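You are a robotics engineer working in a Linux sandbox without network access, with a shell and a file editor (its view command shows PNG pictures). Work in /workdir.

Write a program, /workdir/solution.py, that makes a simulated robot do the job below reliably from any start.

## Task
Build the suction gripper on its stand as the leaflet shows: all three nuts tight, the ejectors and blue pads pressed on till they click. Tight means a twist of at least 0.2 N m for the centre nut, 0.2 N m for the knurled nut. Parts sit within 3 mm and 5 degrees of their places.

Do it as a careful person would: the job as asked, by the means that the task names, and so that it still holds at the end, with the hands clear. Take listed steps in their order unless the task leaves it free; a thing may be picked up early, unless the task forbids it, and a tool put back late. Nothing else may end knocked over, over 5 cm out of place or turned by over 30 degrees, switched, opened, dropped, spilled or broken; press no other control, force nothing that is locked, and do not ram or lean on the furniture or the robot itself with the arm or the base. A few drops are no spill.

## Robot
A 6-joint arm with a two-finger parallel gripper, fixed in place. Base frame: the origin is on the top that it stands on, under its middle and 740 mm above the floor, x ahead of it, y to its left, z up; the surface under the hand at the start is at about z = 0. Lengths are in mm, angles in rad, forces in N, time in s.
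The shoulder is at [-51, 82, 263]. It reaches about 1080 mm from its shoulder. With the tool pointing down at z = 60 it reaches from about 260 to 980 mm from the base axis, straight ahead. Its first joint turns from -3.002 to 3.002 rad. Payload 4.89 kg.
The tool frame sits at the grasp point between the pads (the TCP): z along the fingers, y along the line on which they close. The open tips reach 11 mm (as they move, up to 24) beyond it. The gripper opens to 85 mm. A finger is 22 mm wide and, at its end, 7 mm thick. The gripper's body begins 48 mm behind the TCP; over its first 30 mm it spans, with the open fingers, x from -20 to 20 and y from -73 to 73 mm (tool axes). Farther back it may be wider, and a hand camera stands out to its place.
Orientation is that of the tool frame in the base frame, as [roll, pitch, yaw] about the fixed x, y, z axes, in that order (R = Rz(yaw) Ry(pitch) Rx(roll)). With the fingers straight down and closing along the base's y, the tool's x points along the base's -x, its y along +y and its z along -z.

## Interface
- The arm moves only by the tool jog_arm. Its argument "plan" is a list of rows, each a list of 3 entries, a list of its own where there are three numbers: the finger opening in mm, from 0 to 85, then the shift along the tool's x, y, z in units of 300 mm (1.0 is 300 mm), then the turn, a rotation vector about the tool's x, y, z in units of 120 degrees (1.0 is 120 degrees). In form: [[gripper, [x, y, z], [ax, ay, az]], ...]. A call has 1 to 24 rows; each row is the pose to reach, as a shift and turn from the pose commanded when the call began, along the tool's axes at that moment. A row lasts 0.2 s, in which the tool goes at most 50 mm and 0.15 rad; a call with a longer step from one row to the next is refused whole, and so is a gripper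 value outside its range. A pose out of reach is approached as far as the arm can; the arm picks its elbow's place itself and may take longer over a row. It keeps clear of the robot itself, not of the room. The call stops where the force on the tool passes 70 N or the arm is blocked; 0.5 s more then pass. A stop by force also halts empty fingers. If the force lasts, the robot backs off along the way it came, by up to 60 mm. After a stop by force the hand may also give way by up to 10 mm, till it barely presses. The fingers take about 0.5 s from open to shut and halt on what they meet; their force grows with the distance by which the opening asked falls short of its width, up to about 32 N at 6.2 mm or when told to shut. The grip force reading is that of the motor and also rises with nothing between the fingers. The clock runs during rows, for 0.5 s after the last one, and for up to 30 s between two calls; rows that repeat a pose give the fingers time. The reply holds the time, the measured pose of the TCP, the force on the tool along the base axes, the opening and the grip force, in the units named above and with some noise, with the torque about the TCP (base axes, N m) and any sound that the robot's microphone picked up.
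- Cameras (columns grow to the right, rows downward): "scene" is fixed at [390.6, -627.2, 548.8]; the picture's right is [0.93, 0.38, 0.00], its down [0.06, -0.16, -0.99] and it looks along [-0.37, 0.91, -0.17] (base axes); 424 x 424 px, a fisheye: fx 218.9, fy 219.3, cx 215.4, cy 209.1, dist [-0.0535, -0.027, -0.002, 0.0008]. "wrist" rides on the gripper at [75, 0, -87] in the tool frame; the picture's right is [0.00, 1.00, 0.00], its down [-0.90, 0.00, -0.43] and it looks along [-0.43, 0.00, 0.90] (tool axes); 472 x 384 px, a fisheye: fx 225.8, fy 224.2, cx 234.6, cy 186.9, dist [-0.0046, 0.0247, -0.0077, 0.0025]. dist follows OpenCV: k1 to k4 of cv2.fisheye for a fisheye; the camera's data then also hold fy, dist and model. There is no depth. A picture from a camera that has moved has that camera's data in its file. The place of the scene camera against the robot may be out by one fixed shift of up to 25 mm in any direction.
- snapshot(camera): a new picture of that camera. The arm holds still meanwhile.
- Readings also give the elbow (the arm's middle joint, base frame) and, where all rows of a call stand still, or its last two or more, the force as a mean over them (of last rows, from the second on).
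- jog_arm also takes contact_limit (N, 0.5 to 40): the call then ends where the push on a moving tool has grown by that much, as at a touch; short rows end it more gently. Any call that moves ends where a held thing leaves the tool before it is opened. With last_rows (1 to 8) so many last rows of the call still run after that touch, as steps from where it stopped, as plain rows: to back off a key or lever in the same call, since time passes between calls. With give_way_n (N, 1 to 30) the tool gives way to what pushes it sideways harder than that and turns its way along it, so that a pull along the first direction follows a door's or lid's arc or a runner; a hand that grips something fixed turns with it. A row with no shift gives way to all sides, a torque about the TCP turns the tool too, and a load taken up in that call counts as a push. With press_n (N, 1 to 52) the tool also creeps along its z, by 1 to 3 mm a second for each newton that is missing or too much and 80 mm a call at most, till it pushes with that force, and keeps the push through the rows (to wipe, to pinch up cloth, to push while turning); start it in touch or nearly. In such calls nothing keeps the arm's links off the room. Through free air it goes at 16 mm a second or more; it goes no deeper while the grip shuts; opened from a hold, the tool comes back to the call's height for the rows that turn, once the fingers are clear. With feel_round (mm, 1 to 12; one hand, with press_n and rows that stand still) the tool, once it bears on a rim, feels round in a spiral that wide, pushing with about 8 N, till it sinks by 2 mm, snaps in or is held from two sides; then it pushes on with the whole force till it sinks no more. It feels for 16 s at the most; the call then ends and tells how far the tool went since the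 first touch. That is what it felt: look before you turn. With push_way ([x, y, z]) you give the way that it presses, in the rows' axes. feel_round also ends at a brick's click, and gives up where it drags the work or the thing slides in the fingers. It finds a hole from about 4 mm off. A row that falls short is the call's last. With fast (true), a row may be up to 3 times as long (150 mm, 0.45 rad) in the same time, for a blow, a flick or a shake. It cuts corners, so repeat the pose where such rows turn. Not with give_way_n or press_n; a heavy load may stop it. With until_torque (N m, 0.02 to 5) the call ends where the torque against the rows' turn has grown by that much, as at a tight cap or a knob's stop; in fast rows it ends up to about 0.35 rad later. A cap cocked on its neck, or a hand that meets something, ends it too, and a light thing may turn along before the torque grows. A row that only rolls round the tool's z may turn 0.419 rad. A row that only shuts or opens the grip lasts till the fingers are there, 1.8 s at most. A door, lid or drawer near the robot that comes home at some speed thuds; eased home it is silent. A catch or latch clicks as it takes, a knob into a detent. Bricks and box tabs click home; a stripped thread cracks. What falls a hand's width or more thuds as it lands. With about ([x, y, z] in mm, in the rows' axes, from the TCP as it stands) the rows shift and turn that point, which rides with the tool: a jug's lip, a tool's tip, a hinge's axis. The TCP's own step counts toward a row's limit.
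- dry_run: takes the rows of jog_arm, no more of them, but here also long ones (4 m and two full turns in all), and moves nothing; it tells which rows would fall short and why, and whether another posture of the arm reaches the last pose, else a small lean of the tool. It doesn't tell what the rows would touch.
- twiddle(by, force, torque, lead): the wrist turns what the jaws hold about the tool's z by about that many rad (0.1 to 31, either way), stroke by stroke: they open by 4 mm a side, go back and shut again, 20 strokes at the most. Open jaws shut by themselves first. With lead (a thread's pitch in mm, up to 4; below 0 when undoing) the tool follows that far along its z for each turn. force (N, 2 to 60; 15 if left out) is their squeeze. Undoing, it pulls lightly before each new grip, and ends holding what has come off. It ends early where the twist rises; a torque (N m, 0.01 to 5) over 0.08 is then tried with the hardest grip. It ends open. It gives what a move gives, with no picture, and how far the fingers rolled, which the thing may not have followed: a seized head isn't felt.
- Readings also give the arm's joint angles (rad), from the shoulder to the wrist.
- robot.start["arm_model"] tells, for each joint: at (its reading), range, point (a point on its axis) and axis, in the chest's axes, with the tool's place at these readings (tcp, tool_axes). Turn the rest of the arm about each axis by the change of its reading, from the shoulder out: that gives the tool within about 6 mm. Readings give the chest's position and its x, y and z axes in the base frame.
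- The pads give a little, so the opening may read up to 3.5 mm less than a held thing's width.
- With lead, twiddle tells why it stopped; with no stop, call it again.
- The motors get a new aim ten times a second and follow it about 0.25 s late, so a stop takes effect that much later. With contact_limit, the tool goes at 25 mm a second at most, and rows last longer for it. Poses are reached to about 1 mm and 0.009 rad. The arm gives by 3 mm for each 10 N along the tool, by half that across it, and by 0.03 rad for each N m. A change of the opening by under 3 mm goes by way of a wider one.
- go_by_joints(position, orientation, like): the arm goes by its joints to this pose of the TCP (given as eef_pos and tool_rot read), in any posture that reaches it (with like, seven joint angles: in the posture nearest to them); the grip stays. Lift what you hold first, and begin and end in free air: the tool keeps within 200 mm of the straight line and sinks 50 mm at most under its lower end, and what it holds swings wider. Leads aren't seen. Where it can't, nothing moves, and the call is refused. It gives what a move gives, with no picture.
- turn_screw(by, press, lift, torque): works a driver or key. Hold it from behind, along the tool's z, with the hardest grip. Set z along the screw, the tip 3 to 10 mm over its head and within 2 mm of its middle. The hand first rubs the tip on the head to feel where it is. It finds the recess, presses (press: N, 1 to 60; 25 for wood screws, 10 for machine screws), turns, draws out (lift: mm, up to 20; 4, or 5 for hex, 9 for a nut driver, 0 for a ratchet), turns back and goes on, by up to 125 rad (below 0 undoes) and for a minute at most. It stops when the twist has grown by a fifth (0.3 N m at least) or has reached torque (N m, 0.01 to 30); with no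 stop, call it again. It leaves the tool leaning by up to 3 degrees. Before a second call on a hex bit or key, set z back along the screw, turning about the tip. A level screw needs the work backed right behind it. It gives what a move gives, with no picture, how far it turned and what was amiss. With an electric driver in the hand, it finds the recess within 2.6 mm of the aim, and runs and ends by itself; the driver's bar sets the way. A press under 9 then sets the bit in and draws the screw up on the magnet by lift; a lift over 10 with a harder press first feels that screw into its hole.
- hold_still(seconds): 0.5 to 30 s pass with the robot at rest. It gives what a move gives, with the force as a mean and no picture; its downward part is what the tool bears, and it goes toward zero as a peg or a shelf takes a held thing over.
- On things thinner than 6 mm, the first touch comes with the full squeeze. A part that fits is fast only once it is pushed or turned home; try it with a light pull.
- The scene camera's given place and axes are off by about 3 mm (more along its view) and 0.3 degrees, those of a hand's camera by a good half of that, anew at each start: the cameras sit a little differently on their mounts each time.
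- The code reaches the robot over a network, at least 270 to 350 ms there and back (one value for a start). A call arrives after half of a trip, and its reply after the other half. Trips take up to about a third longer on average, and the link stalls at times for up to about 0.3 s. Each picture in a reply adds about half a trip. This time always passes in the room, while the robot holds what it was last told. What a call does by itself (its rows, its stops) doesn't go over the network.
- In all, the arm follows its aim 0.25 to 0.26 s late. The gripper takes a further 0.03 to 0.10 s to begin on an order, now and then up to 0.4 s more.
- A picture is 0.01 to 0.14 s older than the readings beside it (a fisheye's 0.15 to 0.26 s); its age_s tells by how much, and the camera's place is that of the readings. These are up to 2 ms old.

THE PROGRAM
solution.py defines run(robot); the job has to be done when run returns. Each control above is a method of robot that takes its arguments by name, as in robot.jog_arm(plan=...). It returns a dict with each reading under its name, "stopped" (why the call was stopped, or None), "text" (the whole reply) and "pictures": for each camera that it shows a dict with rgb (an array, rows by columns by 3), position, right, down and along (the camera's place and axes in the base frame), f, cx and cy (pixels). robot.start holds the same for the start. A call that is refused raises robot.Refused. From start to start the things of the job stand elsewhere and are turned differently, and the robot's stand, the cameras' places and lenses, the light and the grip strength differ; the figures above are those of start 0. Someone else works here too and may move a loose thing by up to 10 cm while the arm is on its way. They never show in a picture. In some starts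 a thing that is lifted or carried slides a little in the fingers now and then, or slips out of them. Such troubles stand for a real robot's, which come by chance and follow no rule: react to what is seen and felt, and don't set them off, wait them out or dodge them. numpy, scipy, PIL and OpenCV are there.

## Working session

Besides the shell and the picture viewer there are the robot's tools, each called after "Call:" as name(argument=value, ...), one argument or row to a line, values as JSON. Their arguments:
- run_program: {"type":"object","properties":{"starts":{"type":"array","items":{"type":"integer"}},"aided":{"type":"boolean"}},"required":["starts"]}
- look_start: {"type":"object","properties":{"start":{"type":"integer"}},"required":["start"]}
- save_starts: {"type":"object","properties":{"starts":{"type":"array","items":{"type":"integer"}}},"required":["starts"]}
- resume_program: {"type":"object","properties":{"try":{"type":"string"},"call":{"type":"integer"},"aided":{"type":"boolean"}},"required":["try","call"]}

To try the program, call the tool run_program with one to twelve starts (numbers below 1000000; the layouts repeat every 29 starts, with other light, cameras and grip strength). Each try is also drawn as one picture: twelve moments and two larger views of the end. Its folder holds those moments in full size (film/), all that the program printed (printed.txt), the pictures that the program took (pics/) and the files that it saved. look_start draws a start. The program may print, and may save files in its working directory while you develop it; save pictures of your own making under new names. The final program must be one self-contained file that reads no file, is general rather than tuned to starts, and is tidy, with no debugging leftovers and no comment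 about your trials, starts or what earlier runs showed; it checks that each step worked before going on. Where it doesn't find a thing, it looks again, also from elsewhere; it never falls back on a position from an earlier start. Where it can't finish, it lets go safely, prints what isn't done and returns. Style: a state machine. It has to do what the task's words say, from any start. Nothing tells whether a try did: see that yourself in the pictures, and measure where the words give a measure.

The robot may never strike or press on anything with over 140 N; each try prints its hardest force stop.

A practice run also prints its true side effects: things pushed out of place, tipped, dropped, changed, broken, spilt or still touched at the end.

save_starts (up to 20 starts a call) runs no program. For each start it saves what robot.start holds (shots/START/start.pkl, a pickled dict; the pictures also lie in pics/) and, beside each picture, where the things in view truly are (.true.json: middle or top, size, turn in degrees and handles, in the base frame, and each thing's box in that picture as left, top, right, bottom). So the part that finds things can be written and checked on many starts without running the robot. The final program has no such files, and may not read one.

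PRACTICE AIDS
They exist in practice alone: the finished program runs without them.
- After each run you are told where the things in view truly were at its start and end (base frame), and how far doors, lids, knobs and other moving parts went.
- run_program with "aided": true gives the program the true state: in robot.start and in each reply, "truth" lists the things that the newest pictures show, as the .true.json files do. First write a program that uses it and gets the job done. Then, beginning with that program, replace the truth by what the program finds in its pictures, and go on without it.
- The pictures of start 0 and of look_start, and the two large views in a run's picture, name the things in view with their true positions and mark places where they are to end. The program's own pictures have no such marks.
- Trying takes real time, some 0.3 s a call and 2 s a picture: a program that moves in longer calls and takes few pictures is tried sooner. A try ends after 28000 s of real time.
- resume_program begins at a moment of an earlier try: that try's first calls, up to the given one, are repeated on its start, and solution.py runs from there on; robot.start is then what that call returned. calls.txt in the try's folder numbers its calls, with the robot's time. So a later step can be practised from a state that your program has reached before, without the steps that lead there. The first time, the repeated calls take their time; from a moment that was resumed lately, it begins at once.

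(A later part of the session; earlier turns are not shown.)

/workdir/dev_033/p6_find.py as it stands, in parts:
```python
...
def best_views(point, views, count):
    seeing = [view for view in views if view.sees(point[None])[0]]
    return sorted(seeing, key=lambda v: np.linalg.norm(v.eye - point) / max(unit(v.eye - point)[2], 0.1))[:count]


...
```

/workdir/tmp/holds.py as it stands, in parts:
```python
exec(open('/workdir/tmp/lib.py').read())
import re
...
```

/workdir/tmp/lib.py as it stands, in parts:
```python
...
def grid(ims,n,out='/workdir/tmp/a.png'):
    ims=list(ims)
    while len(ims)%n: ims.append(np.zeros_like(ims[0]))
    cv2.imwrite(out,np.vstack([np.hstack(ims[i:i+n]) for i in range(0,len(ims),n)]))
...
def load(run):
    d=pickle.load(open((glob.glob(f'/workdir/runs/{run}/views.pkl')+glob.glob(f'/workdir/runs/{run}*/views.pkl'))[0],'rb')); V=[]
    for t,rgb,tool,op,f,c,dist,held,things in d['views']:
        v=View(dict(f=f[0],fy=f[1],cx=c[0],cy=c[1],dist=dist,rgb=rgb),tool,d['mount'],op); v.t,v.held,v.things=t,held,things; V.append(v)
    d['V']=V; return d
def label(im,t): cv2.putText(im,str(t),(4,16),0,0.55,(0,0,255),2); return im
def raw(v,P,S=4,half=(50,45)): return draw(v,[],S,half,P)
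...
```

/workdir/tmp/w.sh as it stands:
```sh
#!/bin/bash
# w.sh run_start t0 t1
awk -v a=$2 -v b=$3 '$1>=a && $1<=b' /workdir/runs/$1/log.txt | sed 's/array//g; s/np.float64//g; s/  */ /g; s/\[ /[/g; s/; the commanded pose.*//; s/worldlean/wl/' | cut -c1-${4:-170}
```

Call:
run_program(
  starts=[870,871,872,874,875,876,877,879,880,884,885,886],
  aided=true,
)

```text
start 870: the program ran to its end; ended at 2087 s after 784 calls; force stops 0; side effects: none; picture: runs/034_start870/film.png
truly, at the start (base frame, mm): flange adapter middle [430.0, 134.0, 10.0], turned -153.0 degrees; cross beam middle [481.0, 24.0, 27.0], turned 31.0 degrees; pad plate middle [280.0, -169.0, 21.0], turned 91.0 degrees; pad plate middle [343.0, 145.0, 29.0], turned 14.0 degrees; centre nut middle [273.0, -63.0, 7.0], turned -145.0 degrees; knurled nut middle [550.0, -23.0, 7.0], turned -171.0 degrees; knurled nut middle [371.0, -153.0, 7.0], turned -44.0 degrees; vacuum ejector middle [615.0, 224.0, 18.0], turned -148.0 degrees; vacuum ejector middle [820.0, 703.0, 18.0], turned -42.0 degrees; suction pad middle [781.0, 408.0, 10.0], turned 164.0 degrees; suction pad middle [628.0, 449.0, 18.0], turned -41.0 degrees; suction pad middle [732.0, 298.0, 10.0], turned -153.0 degrees; suction pad middle [675.0, 352.0, 10.0], turned -32.0 degrees; suction pad middle [580.0, 342.0, 10.0], turned 52.0 degrees; suction pad middle [806.0, 446.0, 10.0], turned 179.0 degrees; suction pad middle [696.0, 690.0, 10.0], turned -29.0 degrees
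truly, at the end (base frame, mm): flange adapter middle [513.0, 265.0, 60.0], turned -135.0 degrees; cross beam middle [513.0, 265.0, 87.0], turned 45.0 degrees; pad plate middle [599.0, 351.0, 103.0], turned 45.0 degrees; pad plate middle [426.0, 178.0, 103.0], turned 45.0 degrees; centre nut middle [513.0, 265.0, 89.0], turned -113.0 degrees; knurled nut middle [427.0, 179.0, 97.0], turned -166.0 degrees; knurled nut middle [599.0, 351.0, 97.0], turned -15.0 degrees; vacuum ejector middle [468.0, 219.0, 100.0], turned -135.0 degrees; vacuum ejector middle [558.0, 310.0, 100.0], turned 45.0 degrees; suction pad middle [647.0, 327.0, 126.0], turned 164.0 degrees; suction pad middle [402.0, 226.0, 126.0], turned -38.0 degrees; suction pad middle [474.0, 155.0, 126.0], turned -152.0 degrees; suction pad middle [378.0, 202.0, 126.0], turned -1.0 degrees; suction pad middle [450.0, 130.0, 126.0], turned 27.0 degrees; suction pad middle [574.0, 399.0, 126.0], turned 180.0 degrees; suction pad middle [623.0, 303.0, 126.0], turned -59.0 degrees
159 pick: the pad isn't where it was
217 INJECT ejector at [283. 135.  40.]
221 put_aside: the ejector slipped out of the fingers
273 INJECT flange adapter at [-106.   35.  106.]
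278 put_on: the flange adapter slipped out of the fingers
409 INJECT centre nut at [-78. -31. 103.]
414 put_on: the centre nut slipped out of the fingers
the gripper is built

start 871: the program ran to its end; ended at 1888 s after 689 calls; force stops 0; side effects: none; picture: runs/034_start871/film.png
truly, at the start (base frame, mm): flange adapter middle [277.0, 330.0, 10.0], turned 95.0 degrees; cross beam middle [401.0, 516.0, 25.0], turned 91.0 degrees; pad plate middle [352.0, 113.0, 23.0], turned 168.0 degrees; pad plate middle [188.0, 323.0, 29.0], turned 10.0 degrees; centre nut middle [92.0, 195.0, 8.0], turned 55.0 degrees; knurled nut middle [349.0, 306.0, 8.0], turned 102.0 degrees; knurled nut middle [469.0, 349.0, 8.0], turned 150.0 degrees; vacuum ejector middle [359.0, 883.0, 18.0], turned -133.0 degrees; vacuum ejector middle [513.0, 501.0, 18.0], turned 84.0 degrees; suction pad middle [458.0, 735.0, 11.0], turned -12.0 degrees; suction pad middle [389.0, 795.0, 11.0], turned 136.0 degrees; suction pad middle [483.0, 798.0, 11.0], turned -127.0 degrees; suction pad middle [479.0, 635.0, 11.0], turned 47.0 degrees; suction pad middle [307.0, 646.0, 11.0], turned -15.0 degrees; suction pad middle [358.0, 701.0, 11.0], turned -63.0 degrees; suction pad middle [172.0, 658.0, 11.0], turned 75.0 degrees
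truly, at the end (base frame, mm): flange adapter middle [275.0, 499.0, 60.0], turned 90.0 degrees; cross beam middle [275.0, 499.0, 87.0], turned 90.0 degrees; pad plate middle [275.0, 621.0, 103.0], turned 90.0 degrees; pad plate middle [275.0, 377.0, 103.0], turned -90.0 degrees; centre nut middle [275.0, 500.0, 89.0], turned 22.0 degrees; knurled nut middle [275.0, 377.0, 97.0], turned 44.0 degrees; knurled nut middle [276.0, 621.0, 97.0], turned 150.0 degrees; vacuum ejector middle [385.0, 271.0, 9.0], turned 170.0 degrees; vacuum ejector middle [275.0, 435.0, 100.0], turned 92.0 degrees; suction pad middle [458.0, 735.0, 11.0], turned -12.0 degrees; suction pad middle [389.0, 795.0, 11.0], turned 136.0 degrees; suction pad middle [483.0, 798.0, 11.0], turned -127.0 degrees; suction pad middle [479.0, 635.0, 11.0], turned 47.0 degrees; suction pad middle [163.0, 601.0, 11.0], turned -5.0 degrees; suction pad middle [358.0, 701.0, 11.0], turned -63.0 degrees; suction pad middle [172.0, 658.0, 11.0], turned 75.0 degrees
197 INJECT ejector at [-259. -108.   41.]
202 put_aside: the ejector slipped out of the fingers
387 pick: the fingers met something beside the cross beam
411 pick: the fingers met something beside the cross beam
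526 INJECT centre nut at [-279.  181.   22.]
531 put_aside: the centre nut slipped out of the fingers
1880 the ejector is nowhere to be seen
not done: ejector, pad, pad, pad, pad, pad, pad, pad, pad

start 872: the program ran to its end; ended at 974 s after 394 calls; force stops 0; side effects: none; picture: runs/034_start872/film.png
truly, at the start (base frame, mm): flange adapter middle [468.0, 352.0, 10.0], turned -141.0 degrees; cross beam middle [284.0, 474.0, 27.0], turned -123.0 degrees; pad plate middle [201.0, 239.0, 35.0], turned -84.0 degrees; pad plate middle [397.0, 201.0, 21.0], turned 171.0 degrees; centre nut middle [274.0, 122.0, 7.0], turned 147.0 degrees; knurled nut middle [267.0, 366.0, 7.0], turned 92.0 degrees; knurled nut middle [335.0, 195.0, 7.0], turned 162.0 degrees; vacuum ejector middle [357.0, 730.0, 18.0], turned -45.0 degrees; vacuum ejector middle [113.0, 783.0, 18.0], turned 31.0 degrees; suction pad middle [129.0, 897.0, 10.0], turned -52.0 degrees; suction pad middle [400.0, 554.0, 10.0], turned 126.0 degrees; suction pad middle [390.0, 665.0, 10.0], turned 76.0 degrees; suction pad middle [417.0, 854.0, 10.0], turned -16.0 degrees; suction pad middle [157.0, 505.0, 10.0], turned -109.0 degrees; suction pad middle [245.0, 910.0, 18.0], turned 60.0 degrees; suction pad middle [240.0, 662.0, 10.0], turned -130.0 degrees
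truly, at the end (base frame, mm): flange adapter middle [275.0, 550.0, 60.0], turned -90.0 degrees; cross beam middle [275.0, 550.0, 87.0], turned -90.0 degrees; pad plate middle [403.0, 354.0, 21.0], turned -130.0 degrees; pad plate middle [397.0, 201.0, 21.0], turned 171.0 degrees; centre nut middle [311.0, 199.0, 21.0], turned -143.0 degrees; knurled nut middle [267.0, 366.0, 7.0], turned 92.0 degrees; knurled nut middle [338.0, 196.0, 7.0], turned 159.0 degrees; vacuum ejector middle [103.0, 653.0, 18.0], turned -29.0 degrees; vacuum ejector middle [113.0, 783.0, 18.0], turned 31.0 degrees; suction pad middle [129.0, 897.0, 10.0], turned -52.0 degrees; suction pad middle [400.0, 554.0, 10.0], turned 126.0 degrees; suction pad middle [390.0, 665.0, 10.0], turned 76.0 degrees; suction pad middle [161.0, 733.0, 10.0], turned -6.0 degrees; suction pad middle [157.0, 505.0, 10.0], turned -109.0 degrees; suction pad middle [161.0, 673.0, 10.0], turned 55.0 degrees; suction pad middle [162.0, 614.0, 10.0], turned -121.0 degrees
266 put_aside: the cross beam has turned in the fingers
336 INJECT centre nut at [-338.  -22.   51.]
340 put_aside: the centre nut slipped out of the fingers
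940 the centre nut is nowhere to be seen
not done: centre nut, pad plate, pad plate, knurled nut, knurled nut, ejector, ejector, pad, pad, pad, pad, pad, pad, pad, pad

start 874: the program ran to its end; ended at 2447 s after 999 calls; force stops 0; side effects: none; picture: runs/034_start874/film.png
truly, at the start (base frame, mm): flange adapter middle [336.0, 341.0, 10.0], turned 23.0 degrees; cross beam middle [363.0, 570.0, 24.0], turned 119.0 degrees; pad plate middle [185.0, 313.0, 21.0], turned -44.0 degrees; pad plate middle [466.0, 25.0, 21.0], turned -15.0 degrees; centre nut middle [239.0, 378.0, 7.0], turned 131.0 degrees; knurled nut middle [375.0, 189.0, 7.0], turned -165.0 degrees; knurled nut middle [400.0, 271.0, 7.0], turned -67.0 degrees; vacuum ejector middle [191.0, 670.0, 18.0], turned -86.0 degrees; vacuum ejector middle [155.0, 918.0, 18.0], turned 61.0 degrees; suction pad middle [443.0, 854.0, 10.0], turned 34.0 degrees; suction pad middle [446.0, 744.0, 10.0], turned -124.0 degrees; suction pad middle [113.0, 824.0, 10.0], turned 62.0 degrees; suction pad middle [382.0, 751.0, 10.0], turned -74.0 degrees; suction pad middle [508.0, 614.0, 10.0], turned -24.0 degrees; suction pad middle [300.0, 962.0, 10.0], turned 110.0 degrees; suction pad middle [434.0, 923.0, 10.0], turned -45.0 degrees
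truly, at the end (base frame, mm): flange adapter middle [275.0, 499.0, 60.0], turned 90.0 degrees; cross beam middle [275.0, 499.0, 87.0], turned 90.0 degrees; pad plate middle [275.0, 377.0, 103.0], turned -89.0 degrees; pad plate middle [275.0, 621.0, 103.0], turned -90.0 degrees; centre nut middle [275.0, 500.0, 89.0], turned 104.0 degrees; knurled nut middle [275.0, 621.0, 97.0], turned -23.0 degrees; knurled nut middle [275.0, 377.0, 97.0], turned -59.0 degrees; vacuum ejector middle [275.0, 563.0, 100.0], turned 91.0 degrees; vacuum ejector middle [276.0, 435.0, 100.0], turned -90.0 degrees; suction pad middle [327.0, 361.0, 126.0], turned 76.0 degrees; suction pad middle [326.0, 638.0, 126.0], turned -125.0 degrees; suction pad middle [224.0, 638.0, 126.0], turned 62.0 degrees; suction pad middle [224.0, 604.0, 127.0], turned -74.0 degrees; suction pad middle [326.0, 395.0, 126.0], turned 5.0 degrees; suction pad middle [224.0, 359.0, 127.0], turned -77.0 degrees; suction pad middle [326.0, 604.0, 126.0], turned -46.0 degrees
233 INJECT ejector at [143. 130.  41.]
238 put_aside: the ejector slipped out of the fingers
606 put_on: the pad plate slipped out of the fingers
631 INJECT pad plate at [-104.   22.  154.]
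636 put_on: the pad plate slipped out of the fingers
1178 pick: the pad plate slipped out of the fingers
1460 INJECT knurled nut at [-238.   12.  102.]
1465 put_on: the knurled nut slipped out of the fingers
1521 put_on: the knurled nut slipped out of the fingers
1564 pick: the knurled nut slipped out of the fingers
1570 INJECT drag tilt 180
1592 dragged the knurled nut toward the open
1641 put_aside: the knurled nut slipped out of the fingers
2062 pick: the pad isn't where it was
2097 put_aside: the pad slipped out of the fingers
2196 put_on: the pad slipped out of the fingers
the gripper is built

start 875: the program ran to its end; ended at 519 s after 314 calls; force stops 0; side effects: none; picture: runs/034_start875/film.png
truly, at the start (base frame, mm): flange adapter middle [444.0, -41.0, 10.0], turned -47.0 degrees; cross beam middle [676.0, 210.0, 23.0], turned 24.0 degrees; pad plate middle [343.0, -82.0, 29.0], turned 165.0 degrees; pad plate middle [355.0, -256.0, 21.0], turned -49.0 degrees; centre nut middle [491.0, 103.0, 7.0], turned -107.0 degrees; knurled nut middle [546.0, 30.0, 7.0], turned 24.0 degrees; knurled nut middle [602.0, 138.0, 7.0], turned -98.0 degrees; vacuum ejector middle [922.0, 357.0, 18.0], turned -138.0 degrees; vacuum ejector middle [601.0, 374.0, 18.0], turned 63.0 degrees; suction pad middle [874.0, 323.0, 10.0], turned 69.0 degrees; suction pad middle [890.0, 436.0, 10.0], turned 168.0 degrees; suction pad middle [585.0, 484.0, 10.0], turned 54.0 degrees; suction pad middle [660.0, 344.0, 10.0], turned 128.0 degrees; suction pad middle [693.0, 616.0, 10.0], turned 9.0 degrees; suction pad middle [549.0, 407.0, 10.0], turned -143.0 degrees; leaflet middle [267.0, 349.0, 132.0], turned 38.0 degrees
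truly, at the end (base frame, mm): flange adapter middle [548.0, 229.0, 60.0], turned 45.0 degrees; cross beam middle [548.0, 229.0, 87.0], turned 45.0 degrees; pad plate middle [343.0, -82.0, 29.0], turned 165.0 degrees; pad plate middle [355.0, -256.0, 21.0], turned -49.0 degrees; centre nut middle [491.0, 103.0, 7.0], turned -107.0 degrees; knurled nut middle [546.0, 30.0, 7.0], turned 24.0 degrees; knurled nut middle [602.0, 138.0, 7.0], turned -98.0 degrees; vacuum ejector middle [488.0, 302.0, 18.0], turned -82.0 degrees; suction pad middle [874.0, 323.0, 10.0], turned 69.0 degrees; suction pad middle [661.0, 505.0, 10.0], turned 180.0 degrees; suction pad middle [585.0, 484.0, 10.0], turned 54.0 degrees; suction pad middle [506.0, 350.0, 10.0], turned 137.0 degrees; suction pad middle [693.0, 616.0, 10.0], turned 9.0 degrees; suction pad middle [806.0, 158.0, 10.0], turned -67.0 degrees; suction pad middle [619.0, 544.0, 10.0], turned -135.0 degrees; leaflet middle [267.0, 349.0, 132.0], turned 38.0 degrees
204 INJECT ejector at [ 13. 102.  39.]
209 put_aside: the ejector slipped out of the fingers
230 INJECT ejector at [154. 197.  39.]
235 put_aside: the ejector slipped out of the fingers
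321 pick: the centre nut can't be measured steadily
341 pick: the centre nut can't be measured steadily
348 pick: the centre nut can't be measured steadily
355 pick: the centre nut can't be measured steadily
362 pick: the centre nut can't be measured steadily
369 pick: the centre nut can't be measured steadily
376 pick: the centre nut can't be measured steadily
396 pick: the centre nut can't be measured steadily
402 pick: the centre nut can't be measured steadily
409 pick: the centre nut can't be measured steadily
416 pick: the centre nut can't be measured steadily
430 pick: the centre nut can't be measured steadily
444 pick: the centre nut can't be measured steadily
451 pick: the centre nut can't be measured steadily
464 pick: the centre nut can't be measured steadily
471 pick: the centre nut can't be measured steadily
478 pick: the centre nut can't be measured steadily
491 pick: the centre nut can't be measured steadily
498 pick: the centre nut can't be measured steadily
505 pick: the centre nut can't be measured steadily
512 pick: the centre nut can't be measured steadily
not done: centre nut, pad plate, pad plate, knurled nut, knurled nut, ejector, ejector, pad, pad, pad, pad, pad, pad, pad, pad

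start 876: the program ran to its end; ended at 1795 s after 674 calls; force stops 0; side effects: grip nut on the floor; picture: runs/034_start876/film.png
truly, at the start (base frame, mm): flange adapter middle [419.0, 54.0, 10.0], turned 130.0 degrees; cross beam middle [597.0, 110.0, 33.0], turned 45.0 degrees; pad plate middle [323.0, -110.0, 33.0], turned 66.0 degrees; pad plate middle [319.0, 120.0, 23.0], turned 51.0 degrees; centre nut middle [230.0, -149.0, 7.0], turned -147.0 degrees; knurled nut middle [437.0, -36.0, 7.0], turned -110.0 degrees; vacuum ejector middle [788.0, 632.0, 18.0], turned 83.0 degrees; vacuum ejector middle [729.0, 255.0, 18.0], turned 38.0 degrees; suction pad middle [840.0, 448.0, 10.0], turned 148.0 degrees; suction pad middle [703.0, 319.0, 10.0], turned 167.0 degrees; suction pad middle [598.0, 310.0, 10.0], turned 49.0 degrees; suction pad middle [541.0, 355.0, 10.0], turned -140.0 degrees; suction pad middle [724.0, 450.0, 18.0], turned 45.0 degrees; suction pad middle [807.0, 373.0, 10.0], turned 143.0 degrees; suction pad middle [769.0, 326.0, 10.0], turned 50.0 degrees; suction pad middle [482.0, 356.0, 10.0], turned 108.0 degrees
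truly, at the end (base frame, mm): flange adapter middle [477.0, 230.0, 60.0], turned -135.0 degrees; cross beam middle [477.0, 230.0, 87.0], turned 45.0 degrees; pad plate middle [562.0, 316.0, 103.0], turned 45.0 degrees; pad plate middle [390.0, 143.0, 103.0], turned -135.0 degrees; centre nut middle [477.0, 230.0, 89.0], turned -80.0 degrees; knurled nut middle [391.0, 143.0, 97.0], turned -95.0 degrees; vacuum ejector middle [627.0, 549.0, 18.0], turned 66.0 degrees; vacuum ejector middle [729.0, 255.0, 18.0], turned 38.0 degrees; suction pad middle [840.0, 448.0, 10.0], turned 148.0 degrees; suction pad middle [703.0, 319.0, 10.0], turned 167.0 degrees; suction pad middle [542.0, 463.0, 10.0], turned 60.0 degrees; suction pad middle [501.0, 420.0, 10.0], turned -123.0 degrees; suction pad middle [724.0, 450.0, 18.0], turned 45.0 degrees; suction pad middle [807.0, 373.0, 10.0], turned 143.0 degrees; suction pad middle [769.0, 326.0, 10.0], turned 50.0 degrees; leaflet middle [213.0, 334.0, 133.0], turned 37.0 degrees
431 INJECT pad plate at [-182.  -62.   37.]
436 put_aside: the pad plate slipped out of the fingers
1364 INJECT knurled nut at [ 16.  -4. 141.]
1368 put_on: the knurled nut slipped out of the fingers
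1786 the knurled nut is nowhere to be seen
not done: knurled nut, ejector, ejector, pad, pad, pad, pad, pad, pad, pad, pad

start 877: the program ran to its end; ended at 1524 s after 558 calls; force stops 0; side effects: none; picture: runs/034_start877/film.png
truly, at the start (base frame, mm): flange adapter middle [353.0, 175.0, 10.0], turned 53.0 degrees; cross beam middle [634.0, 74.0, 33.0], turned 45.0 degrees; pad plate middle [455.0, -153.0, 21.0], turned -31.0 degrees; pad plate middle [496.0, 116.0, 33.0], turned 75.0 degrees; centre nut middle [438.0, -2.0, 7.0], turned -113.0 degrees; knurled nut middle [453.0, 85.0, 7.0], turned -101.0 degrees; knurled nut middle [395.0, 50.0, 7.0], turned -93.0 degrees; vacuum ejector middle [567.0, 355.0, 18.0], turned -50.0 degrees; vacuum ejector middle [766.0, 325.0, 18.0], turned -4.0 degrees; suction pad middle [854.0, 334.0, 10.0], turned -139.0 degrees; suction pad middle [883.0, 364.0, 10.0], turned 4.0 degrees; suction pad middle [572.0, 219.0, 20.0], turned 164.0 degrees; suction pad middle [511.0, 283.0, 10.0], turned -119.0 degrees; suction pad middle [875.0, 425.0, 10.0], turned 83.0 degrees; suction pad middle [631.0, 263.0, 10.0], turned -33.0 degrees; leaflet middle [263.0, 329.0, 132.0], turned 37.0 degrees
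truly, at the end (base frame, mm): flange adapter middle [513.0, 194.0, 60.0], turned 45.0 degrees; cross beam middle [513.0, 194.0, 87.0], turned 45.0 degrees; pad plate middle [427.0, 107.0, 103.0], turned 45.0 degrees; pad plate middle [599.0, 280.0, 103.0], turned 45.0 degrees; centre nut middle [513.0, 194.0, 89.0], turned -113.0 degrees; knurled nut middle [599.0, 280.0, 97.0], turned -121.0 degrees; knurled nut middle [427.0, 107.0, 97.0], turned -178.0 degrees; vacuum ejector middle [468.0, 148.0, 100.0], turned 46.0 degrees; vacuum ejector middle [558.0, 239.0, 100.0], turned 45.0 degrees; suction pad middle [475.0, 84.0, 126.0], turned -140.0 degrees; suction pad middle [623.0, 232.0, 126.0], turned -139.0 degrees; suction pad middle [647.0, 256.0, 126.0], turned 3.0 degrees; suction pad middle [451.0, 59.0, 126.0], turned 104.0 degrees; suction pad middle [378.0, 131.0, 126.0], turned -89.0 degrees; suction pad middle [574.0, 328.0, 126.0], turned 85.0 degrees; suction pad middle [402.0, 156.0, 126.0], turned -61.0 degrees
291 INJECT knurled nut at [-162.  -64.   28.]
296 put_aside: the knurled nut slipped out of the fingers
the gripper is built

start 879: the program ran to its end; ended at 760 s after 366 calls; force stops 0; side effects: none; picture: runs/034_start879/film.png
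truly, at the start (base frame, mm): flange adapter middle [487.0, 32.0, 10.0], turned 141.0 degrees; cross beam middle [669.0, 109.0, 33.0], turned 45.0 degrees; pad plate middle [412.0, -41.0, 23.0], turned 98.0 degrees; pad plate middle [485.0, 160.0, 28.0], turned 153.0 degrees; centre nut middle [540.0, 105.0, 7.0], turned -141.0 degrees; knurled nut middle [298.0, -220.0, 7.0], turned -42.0 degrees; knurled nut middle [435.0, 179.0, 7.0], turned -60.0 degrees; vacuum ejector middle [659.0, 11.0, 18.0], turned -12.0 degrees; vacuum ejector middle [900.0, 373.0, 18.0], turned -170.0 degrees; suction pad middle [553.0, 498.0, 10.0], turned 53.0 degrees; suction pad middle [674.0, 259.0, 10.0], turned 80.0 degrees; suction pad middle [616.0, 389.0, 10.0], turned 88.0 degrees; suction pad middle [594.0, 437.0, 10.0], turned 156.0 degrees; suction pad middle [754.0, 286.0, 10.0], turned -164.0 degrees; suction pad middle [589.0, 248.0, 20.0], turned -149.0 degrees; leaflet middle [297.0, 375.0, 132.0], turned 33.0 degrees
truly, at the end (base frame, mm): flange adapter middle [494.0, 205.0, 38.0], turned -66.0 degrees; cross beam middle [475.0, 64.0, 17.0], turned 125.0 degrees; pad plate middle [412.0, -41.0, 23.0], turned 98.0 degrees; pad plate middle [616.0, 544.0, 21.0], turned -155.0 degrees; centre nut middle [540.0, 105.0, 7.0], turned -141.0 degrees; knurled nut middle [298.0, -220.0, 7.0], turned -42.0 degrees; knurled nut middle [404.0, 248.0, 7.0], turned -37.0 degrees; vacuum ejector middle [659.0, 11.0, 18.0], turned -12.0 degrees; vacuum ejector middle [900.0, 373.0, 18.0], turned -170.0 degrees; suction pad middle [673.0, 206.0, 10.0], turned 71.0 degrees; suction pad middle [488.0, 333.0, 10.0], turned 83.0 degrees; suction pad middle [594.0, 437.0,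 10.0], turned 156.0 degrees; suction pad middle [754.0, 286.0, 10.0], turned -164.0 degrees; suction pad middle [749.0, 423.0, 18.0], turned -34.0 degrees; suction pad middle [632.0, 163.0, 10.0], turned -153.0 degrees; suction pad middle [742.0, 483.0, 18.0], turned 24.0 degrees
168 pick: the pad plate slipped out of the fingers
311 put_aside: the pad plate has turned in the fingers
347 INJECT flange adapter at [-51.  18. 113.]
352 put_on: the flange adapter slipped out of the fingers
755 the flange adapter is nowhere to be seen
not done: flange adapter, cross beam, centre nut, pad plate, pad plate, knurled nut, knurled nut, ejector, ejector, pad, pad, pad, pad, pad, pad, pad, pad

start 880: the program ran to its end; ended at 1535 s after 589 calls; force stops 0; side effects: none; picture: runs/034_start880/film.png
truly, at the start (base frame, mm): flange adapter middle [400.0, 192.0, 10.0], turned 29.0 degrees; cross beam middle [668.0, 110.0, 33.0], turned 45.0 degrees; pad plate middle [433.0, -156.0, 29.0], turned 173.0 degrees; pad plate middle [476.0, 60.0, 21.0], turned -10.0 degrees; centre nut middle [372.0, -171.0, 7.0], turned 125.0 degrees; knurled nut middle [237.0, -106.0, 7.0], turned -123.0 degrees; knurled nut middle [428.0, -92.0, 8.0], turned 71.0 degrees; vacuum ejector middle [519.0, 335.0, 18.0], turned -85.0 degrees; vacuum ejector middle [668.0, 335.0, 18.0], turned 39.0 degrees; suction pad middle [720.0, 581.0, 10.0], turned 155.0 degrees; suction pad middle [622.0, 300.0, 10.0], turned 109.0 degrees; suction pad middle [858.0, 326.0, 10.0], turned 119.0 degrees; suction pad middle [812.0, 222.0, 10.0], turned 7.0 degrees; suction pad middle [806.0, 281.0, 10.0], turned -32.0 degrees; suction pad middle [599.0, 457.0, 10.0], turned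 -85.0 degrees; suction pad middle [723.0, 448.0, 18.0], turned 58.0 degrees
truly, at the end (base frame, mm): flange adapter middle [548.0, 230.0, 60.0], turned 45.0 degrees; cross beam middle [548.0, 230.0, 87.0], turned 45.0 degrees; pad plate middle [633.0, 316.0, 103.0], turned -135.0 degrees; pad plate middle [461.0, 144.0, 103.0], turned 45.0 degrees; centre nut middle [548.0, 230.0, 89.0], turned 122.0 degrees; knurled nut middle [634.0, 316.0, 97.0], turned -68.0 degrees; knurled nut middle [461.0, 144.0, 97.0], turned 75.0 degrees; vacuum ejector middle [593.0, 275.0, 100.0], turned -135.0 degrees; vacuum ejector middle [502.0, 185.0, 100.0], turned 45.0 degrees; suction pad middle [609.0, 364.0, 126.0], turned 155.0 degrees; suction pad middle [413.0, 168.0, 126.0], turned -158.0 degrees; suction pad middle [681.0, 292.0, 126.0], turned 119.0 degrees; suction pad middle [509.0, 120.0, 126.0], turned 43.0 degrees; suction pad middle [657.0, 268.0, 126.0], turned -31.0 degrees; suction pad middle [437.0, 192.0, 126.0], turned -113.0 degrees; suction pad middle [585.0, 340.0, 126.0], turned -1.0 degrees
224 INJECT flange adapter at [-100.   52.   87.]
229 put_on: the flange adapter slipped out of the fingers
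235 INJECT drag tilt 0
259 dragged the flange adapter toward the open
883 INJECT knurled nut at [-315. -106.   37.]
888 put_aside: the knurled nut slipped out of the fingers
902 INJECT drag tilt 0
927 dragged the knurled nut toward the open
954 INJECT knurled nut at [-196. -124.   69.]
959 put_on: the knurled nut slipped out of the fingers
the gripper is built

start 884: the program ran to its end; ended at 1518 s after 571 calls; force stops 0; side effects: none; picture: runs/034_start884/film.png
truly, at the start (base frame, mm): flange adapter middle [420.0, -82.0, 10.0], turned -45.0 degrees; cross beam middle [676.0, 158.0, 30.0], turned -158.0 degrees; pad plate middle [488.0, 50.0, 21.0], turned 65.0 degrees; pad plate middle [336.0, 133.0, 29.0], turned -89.0 degrees; centre nut middle [409.0, -172.0, 7.0], turned 30.0 degrees; knurled nut middle [368.0, -138.0, 7.0], turned -75.0 degrees; vacuum ejector middle [533.0, 382.0, 18.0], turned -132.0 degrees; vacuum ejector middle [601.0, 439.0, 18.0], turned 26.0 degrees; suction pad middle [595.0, 352.0, 10.0], turned 125.0 degrees; suction pad middle [493.0, 283.0, 10.0], turned -56.0 degrees; leaflet middle [404.0, 496.0, 132.0], turned 47.0 degrees
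truly, at the end (base frame, mm): flange adapter middle [548.0, 229.0, 60.0], turned 45.0 degrees; cross beam middle [549.0, 229.0, 87.0], turned -135.0 degrees; pad plate middle [462.0, 143.0, 103.0], turned 45.0 degrees; pad plate middle [634.0, 315.0, 103.0], turned 45.0 degrees; centre nut middle [549.0, 229.0, 89.0], turned 54.0 degrees; knurled nut middle [635.0, 315.0, 97.0], turned -31.0 degrees; knurled nut middle [462.0, 143.0, 97.0], turned 129.0 degrees; vacuum ejector middle [503.0, 184.0, 100.0], turned -135.0 degrees; vacuum ejector middle [594.0, 274.0, 100.0], turned 45.0 degrees; suction pad middle [509.0, 118.0, 126.0], turned 59.0 degrees; suction pad middle [683.0, 291.0, 126.0], turned 155.0 degrees; suction pad middle [438.0, 191.0, 126.0], turned -33.0 degrees; suction pad middle [414.0, 167.0, 126.0], turned -60.0 degrees; suction pad middle [610.0, 363.0, 126.0], turned 175.0 degrees; suction pad middle [586.0, 339.0, 126.0], turned 0.0 degrees; suction pad middle [485.0, 95.0, 126.0], turned -25.0 degrees
15 find_bench: there is no free way
203 INJECT pad at [86. 82. 49.]
208 put_aside: the pad slipped out of the fingers
630 pick: the fingers didn't close on the pad plate
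the gripper is built

start 885: the program ran to its end; ended at 1731 s after 661 calls; force stops 0; side effects: none; picture: runs/034_start885/film.png
truly, at the start (base frame, mm): flange adapter middle [479.0, -21.0, 10.0], turned -159.0 degrees; cross beam middle [645.0, 113.0, 33.0], turned 39.0 degrees; pad plate middle [484.0, 147.0, 27.0], turned -50.0 degrees; pad plate middle [420.0, -130.0, 21.0], turned -51.0 degrees; centre nut middle [426.0, 55.0, 7.0], turned 11.0 degrees; knurled nut middle [404.0, 120.0, 7.0], turned -136.0 degrees; knurled nut middle [428.0, 277.0, 7.0], turned -138.0 degrees; vacuum ejector middle [606.0, 398.0, 18.0], turned -110.0 degrees; vacuum ejector middle [648.0, 600.0, 18.0], turned -177.0 degrees; suction pad middle [657.0, 255.0, 10.0], turned -3.0 degrees; suction pad middle [721.0, 310.0, 10.0], turned -108.0 degrees; suction pad middle [634.0, 298.0, 10.0], turned 48.0 degrees; suction pad middle [645.0, 360.0, 10.0], turned -12.0 degrees; suction pad middle [623.0, 465.0, 10.0], turned -171.0 degrees; suction pad middle [611.0, 537.0, 10.0], turned -172.0 degrees
truly, at the end (base frame, mm): flange adapter middle [548.0, 230.0, 60.0], turned -135.0 degrees; cross beam middle [548.0, 230.0, 87.0], turned 45.0 degrees; pad plate middle [634.0, 316.0, 103.0], turned -135.0 degrees; pad plate middle [461.0, 143.0, 103.0], turned -135.0 degrees; centre nut middle [548.0, 230.0, 89.0], turned 8.0 degrees; knurled nut middle [462.0, 143.0, 97.0], turned -77.0 degrees; knurled nut middle [634.0, 316.0, 97.0], turned -167.0 degrees; vacuum ejector middle [503.0, 184.0, 100.0], turned -134.0 degrees; vacuum ejector middle [593.0, 275.0, 100.0], turned 45.0 degrees; suction pad middle [413.0, 167.0, 126.0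], turned 29.0 degrees; suction pad middle [509.0, 119.0, 126.0], turned -175.0 degrees; suction pad middle [682.0, 292.0, 126.0], turned 19.0 degrees; suction pad middle [485.0, 95.0, 126.0], turned -44.0 degrees; suction pad middle [658.0, 268.0, 126.0], turned -84.0 degrees; suction pad middle [437.0, 192.0, 126.0], turned -23.0 degrees; suction pad middle [586.0, 340.0, 126.0], turned -168.0 degrees
254 INJECT pad at [-3. 59. 91.]
258 put_aside: the pad slipped out of the fingers
1302 INJECT ejector at [281. 162. 100.]
1306 put_on: the ejector slipped out of the fingers
1395 INJECT ejector at [-242.  -34.   39.]
1400 put_aside: the ejector slipped out of the fingers
the gripper is built

start 886: the program ran to its end; ended at 2579 s after 997 calls; force stops 0; side effects: none; picture: runs/034_start886/film.png
truly, at the start (base frame, mm): flange adapter middle [353.0, 301.0, 10.0], turned 111.0 degrees; cross beam middle [621.0, 147.0, 31.0], turned 25.0 degrees; pad plate middle [325.0, -161.0, 21.0], turned 74.0 degrees; pad plate middle [361.0, 114.0, 21.0], turned -106.0 degrees; centre nut middle [467.0, -68.0, 7.0], turned 114.0 degrees; knurled nut middle [379.0, -42.0, 7.0], turned 161.0 degrees; knurled nut middle [265.0, -196.0, 7.0], turned -147.0 degrees; vacuum ejector middle [787.0, 312.0, 18.0], turned 89.0 degrees; vacuum ejector middle [520.0, 406.0, 18.0], turned -167.0 degrees; suction pad middle [830.0, 356.0, 10.0], turned 161.0 degrees; suction pad middle [815.0, 423.0, 10.0], turned -11.0 degrees; suction pad middle [444.0, 390.0, 10.0], turned 172.0 degrees; suction pad middle [714.0, 583.0, 10.0], turned 106.0 degrees; suction pad middle [941.0, 466.0, 10.0], turned -121.0 degrees; suction pad middle [537.0, 316.0,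 10.0], turned 160.0 degrees; suction pad middle [747.0, 280.0, 10.0], turned 147.0 degrees
truly, at the end (base frame, mm): flange adapter middle [477.0, 230.0, 60.0], turned 44.0 degrees; cross beam middle [477.0, 229.0, 87.0], turned 45.0 degrees; pad plate middle [564.0, 315.0, 103.0], turned -135.0 degrees; pad plate middle [390.0, 144.0, 103.0], turned 45.0 degrees; centre nut middle [477.0, 230.0, 89.0], turned 10.0 degrees; knurled nut middle [391.0, 143.0, 97.0], turned 168.0 degrees; knurled nut middle [564.0, 315.0, 97.0], turned -78.0 degrees; vacuum ejector middle [523.0, 275.0, 100.0], turned 45.0 degrees; vacuum ejector middle [432.0, 184.0, 100.0], turned -135.0 degrees; suction pad middle [611.0, 290.0, 127.0], turned -98.0 degrees; suction pad middle [516.0, 339.0, 126.0], turned -11.0 degrees; suction pad middle [342.0, 168.0, 126.0], turned 132.0 degrees; suction pad middle [540.0, 363.0, 126.0], turned -174.0 degrees; suction pad middle [587.0, 267.0, 126.0], turned -121.0 degrees; suction pad middle [414.0, 96.0, 126.0], turned 128.0 degrees; suction pad middle [438.0, 120.0, 126.0], turned 148.0 degrees
290 INJECT centre nut at [-207. -116.   71.]
295 put_on: the centre nut slipped out of the fingers
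361 pick: the pad plate isn't where it was
375 pick: the centre nut isn't where it was
1233 put_on: the pad plate slipped out of the fingers
1316 put_on: the pad plate slipped out of the fingers
1357 pick: the pad plate slipped out of the fingers
1510 put_on: the pad plate slipped out of the fingers
2402 INJECT pad at [154. -64. 130.]
2407 put_on: the pad slipped out of the fingers
2423 INJECT drag tilt 73
2452 dragged the pad toward the open
the gripper is built
```

```bash
cd /workdir; tmp/w.sh 034_start875 305 356 190 | head -50
```

```text
 305.4 look 49
 305.4 height 0.15 [-0.06 0.39 0.15 -0.02 0.03 0.08] 
 305.4 SAY the cross beam is on
 305.4 plan centre nut [490.4 102.78 0. ] tilt 0 aside False ('cost 0.1 sq 1 flip 0 open 40 back 60 wl 0', 'tip', ([-0. , 0. , 3.1])) cpu 0.2
 311.1 look 50
 311.1 refresh True [0.2 -0.58 0. 0. -0. 0.02]
 311.1 plan centre nut [490.95 102.51 0. ] tilt 0 aside False ('cost 0.6 sq 1 flip 0 open 36 back 84 wl 0', 'tip', ([0. , -0. , 3.1])) cpu 0.2
 319.4 look 51
 319.4 refresh True [-0.46 0.08 -0. 0. -0. -0. ]
 319.4 plan centre nut [490.57 102.25 0. ] tilt 0 aside False ('cost 0.6 sq 1 flip 0 open 36 back 84 wl 0', 'tip', ([0. , -0. , 3.1])) cpu 0.2
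 321.1 look 52
 321.1 refresh True [-0.08 -0.06 0. 0. -0. -0. ]
 321.1 plan centre nut [490.55 102.15 0. ] tilt 0 aside False ('cost 0.6 sq 1 flip 0 open 36 back 84 wl 0', 'tip', ([0. , -0. , 3.1])) cpu 0.2
 321.1 SAY pick: the centre nut can't be measured steadily
 323.2 plan centre nut [490.55 102.15 0. ] tilt 0 aside False ('cost 0.6 sq 1 flip 0 open 36 back 84 wl 0', 'tip', ([0. , -0. , 3.1])) cpu 0.2
 324.5 look 53
 324.5 refresh True [0.3 0.23 -0. 0. -0. -0. ]
 324.5 plan centre nut [490.61 102.52 0. ] tilt 0 aside False ('cost 0.1 sq 1 flip 0 open 40 back 60 wl 0', 'tip', ([-0. , 0. , 3.1])) cpu 0.1
 332.8 look 54
 332.8 refresh True [-0.06 -0.44 0. 0. 0. 0.01]
 332.8 plan centre nut [490.87 102.17 0. ] tilt 0 aside False ('cost 0.6 sq 1 flip 0 open 36 back 84 wl 0', 'tip', ([0. , -0. , 3.1])) cpu 0.2
 341.2 look 55
 341.2 refresh True [-0.16 0.05 -0. 0. -0. 0. ]
 341.2 plan centre nut [490.72 102.09 0. ] tilt 0 aside False ('cost 0.6 sq 1 flip 0 open 36 back 84 wl 0', 'tip', ([0. , -0. , 3.1])) cpu 0.2
 341.2 SAY pick: the centre nut can't be measured steadily
 343.3 plan centre nut [490.72 102.09 0. ] tilt 0 aside False ('cost 0.6 sq 1 flip 0 open 36 back 84 wl 0', 'tip', ([0. , -0. , 3.1])) cpu 0.2
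 344.6 look 56
 344.6 refresh True [0.09 0.19 -0. 0. -0. 0. ]
 344.6 plan centre nut [490.64 102.29 0. ] tilt 0 aside False ('cost 0.6 sq 1 flip 0 open 36 back 84 wl 0', 'tip', ([0. , -0. , 3.1])) cpu 0.2
 346.3 look 57
 346.3 refresh True [-0.05 -0.12 0. 0. -0. 0. ]
 346.3 plan centre nut [490.69 102.17 0. ] tilt 0 aside False ('cost 0.6 sq 1 flip 0 open 36 back 84 wl 0', 'tip', ([0. , -0. , 3.1])) cpu 0.2
 348.0 look 58
 348.0 refresh True [-0.2 0.05 -0. 0. -0. -0. ]
 348.0 plan centre nut [490.52 102.07 0. ] tilt 0 aside False ('cost 0.6 sq 1 flip 0 open 36 back 84 wl 0', 'tip', ([0. , -0. , 3.1])) cpu 0.2
 348.0 SAY pick: the centre nut can't be measured steadily
 350.1 plan centre nut [490.52 102.07 0. ] tilt 0 aside False ('cost 0.6 sq 1 flip 0 open 36 back 84 wl 0', 'tip', ([0. , -0. , 3.1])) cpu 0.2
 351.4 look 59
 351.4 refresh True [0.13 -0.02 -0. 0. -0. -0. ]
 351.4 plan centre nut [490.62 102.15 0. ] tilt 0 aside False ('cost 0.6 sq 1 flip 0 open 36 back 84 wl 0', 'tip', ([0. , -0. , 3.1])) cpu 0.2
 353.2 look 60
 353.2 refresh True [-0.14 0.17 -0. 0. 0. 0. ]
 353.2 plan centre nut [490.4 102.17 0. ] tilt 0 aside False ('cost 0.6 sq 1 flip 0 open 36 back 84 wl 0', 'tip', ([0. , -0. , 3.1])) cpu 0.2
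 354.9 look 61
 354.9 refresh True [0.07 -0.07 0. 0. 0. -0. ]
 354.9 plan centre nut [490.5 102.18 0. ] tilt 0 aside False ('cost 0.6 sq 1 flip 0 open 36 back 84 wl 0', 'tip', ([0. , -0. , 3.1])) cpu 0.2
 354.9 SAY pick: the centre nut can't be measured steadily
```

```bash
cd /workdir && tmp/w.sh 034_start871 195 300 190 | grep -v look | head -30; grep -n "detect" runs/034_start871/log.txt | tail -12 | cut -c1-200; echo; tmp/w.sh 034_start872 335 480 190 | grep -v look | head -30
```

```text
 197.1 INJECT ejector [-259.09 -107.75 41.13]
 201.7 SAY put_aside: the ejector slipped out of the fingers
 206.4 detect 2 []
 273.6 detect 14 []
 273.6 plan flange adapter [277.01 330.15 -0. ] tilt 0 aside False ('cost 0.0 sq 1 flip 0 open 68 back 48 wl 0', 'tip', ([0., 0., 4.])) cpu 0.3
 282.1 refresh True [-0.51 -0.23 -0. 0. 0. 0.18]
 283.8 settle [0.85 0.16 0.68 -0.02 -0.11 0.24] 1.7 s
 288.1 feel [0.46 0.01 -0.02]
 289.4 grip 44.5 55.5 [-0.25 -0.14 0.62]
 289.4 hold q 0.81 change [-0.58 0.07 -0. -0. -0. -0.4 ] mid [0.11 -0.07 13.9 ] w 55.5
 291.9 feel [-0.32 -0.78 0.68]
 294.8 hold q 0.59 change [-0. -0.04 -0.26 -0. -0. 0.67] mid [0.12 -0.03 14.16] w 55.5
 299.1 settle [0.02 0.13 -0.34 -0.09 0. -0.24] 4.3 s
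140:  460.4   detect 2 []
163:  504.5   detect 2 []
177:  536.2   detect 2 [('centre nut', array([ 88.88, 217.04,   0.  ]), 0)]
245:  867.4   detect 14 []
266:  922.9   detect 2 []
281:  989.8   detect 14 []
301: 1040.7   detect 2 []
412: 1585.5   detect 14 []
427: 1662.0   detect 14 []
442: 1743.0   detect 14 []
457: 1806.9   detect 14 []
472: 1880.3   detect 14 []

 335.6 INJECT centre nut [-338.35 -22.4 50.9 ]
 340.1 SAY put_aside: the centre nut slipped out of the fingers
 356.5 detect 2 []
 378.2 height None checking
 444.4 detect 14 []
```

```bash
cd /workdir && cat > tmp/q.py <<'E'
exec(open('/workdir/tmp/lib.py').read())
ims=[]
for run,P,t0 in (('034_start871',(385,271,9),200),('034_start872',(311,199,21),340),('034_start879',(494,205,38),352)):
    d=load(run); V=[v for v in d['V'] if v.t>t0]; P=np.array(P,float)
    bv=best_views(P,V,30); print(run,[(d['V'].index(v),int(np.linalg.norm(v.eye-P))) for v in bv[:14]])
    print([x for x in sum([t or [] for t in d['truths'][-14:]],[]) if np.linalg.norm(np.array(x['centre'])-P)<4][:1])
    for v in (V[0],V[1],bv[0],bv[3]): ims.append(label(raw(v,P,3,(55,45)),d['V'].index(v)))
grid(ims,4)
E
OMP_NUM_THREADS=1 python3 tmp/q.py | cut -c1-300
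```

```text
034_start871 [(151, 116), (142, 127), (150, 162), (141, 179), (82, 241), (139, 243), (199, 285), (41, 285), (129, 288), (148, 277), (83, 269), (191, 286), (121, 286), (33, 287)]
[{'name': 'vacuum ejector', 'centre': [385.0, 271.0, 9.0], 'size': [38.0, 18.0, 36.0], 'yaw': 170.0, 'tilt': 90, 'foot_top_z': [0.0, 18.0]}]
034_start872 [(76, 141), (82, 196), (75, 185), (73, 162), (81, 192), (111, 210), (112, 209), (92, 270), (140, 272), (84, 266), (132, 267), (74, 239), (56, 267), (55, 267)]
[{'name': 'centre nut', 'centre': [311.0, 199.0, 21.0], 'size': [28.0, 28.0, 15.0], 'yaw': -143.0, 'tilt': 91, 'foot_top_z': [4.0, 39.0]}]
034_start879 [(60, 222), (81, 234), (62, 252), (112, 255), (56, 243), (59, 241), (58, 246), (57, 246), (99, 295), (86, 281), (104, 297), (128, 284), (80, 260), (85, 290)]
[{'name': 'flange adapter', 'centre': [494.0, 205.0, 38.0], 'size': [55.0, 56.0, 20.0], 'yaw': -66.0, 'tilt': 90, 'foot_top_z': [0.0, 76.0]}]
```

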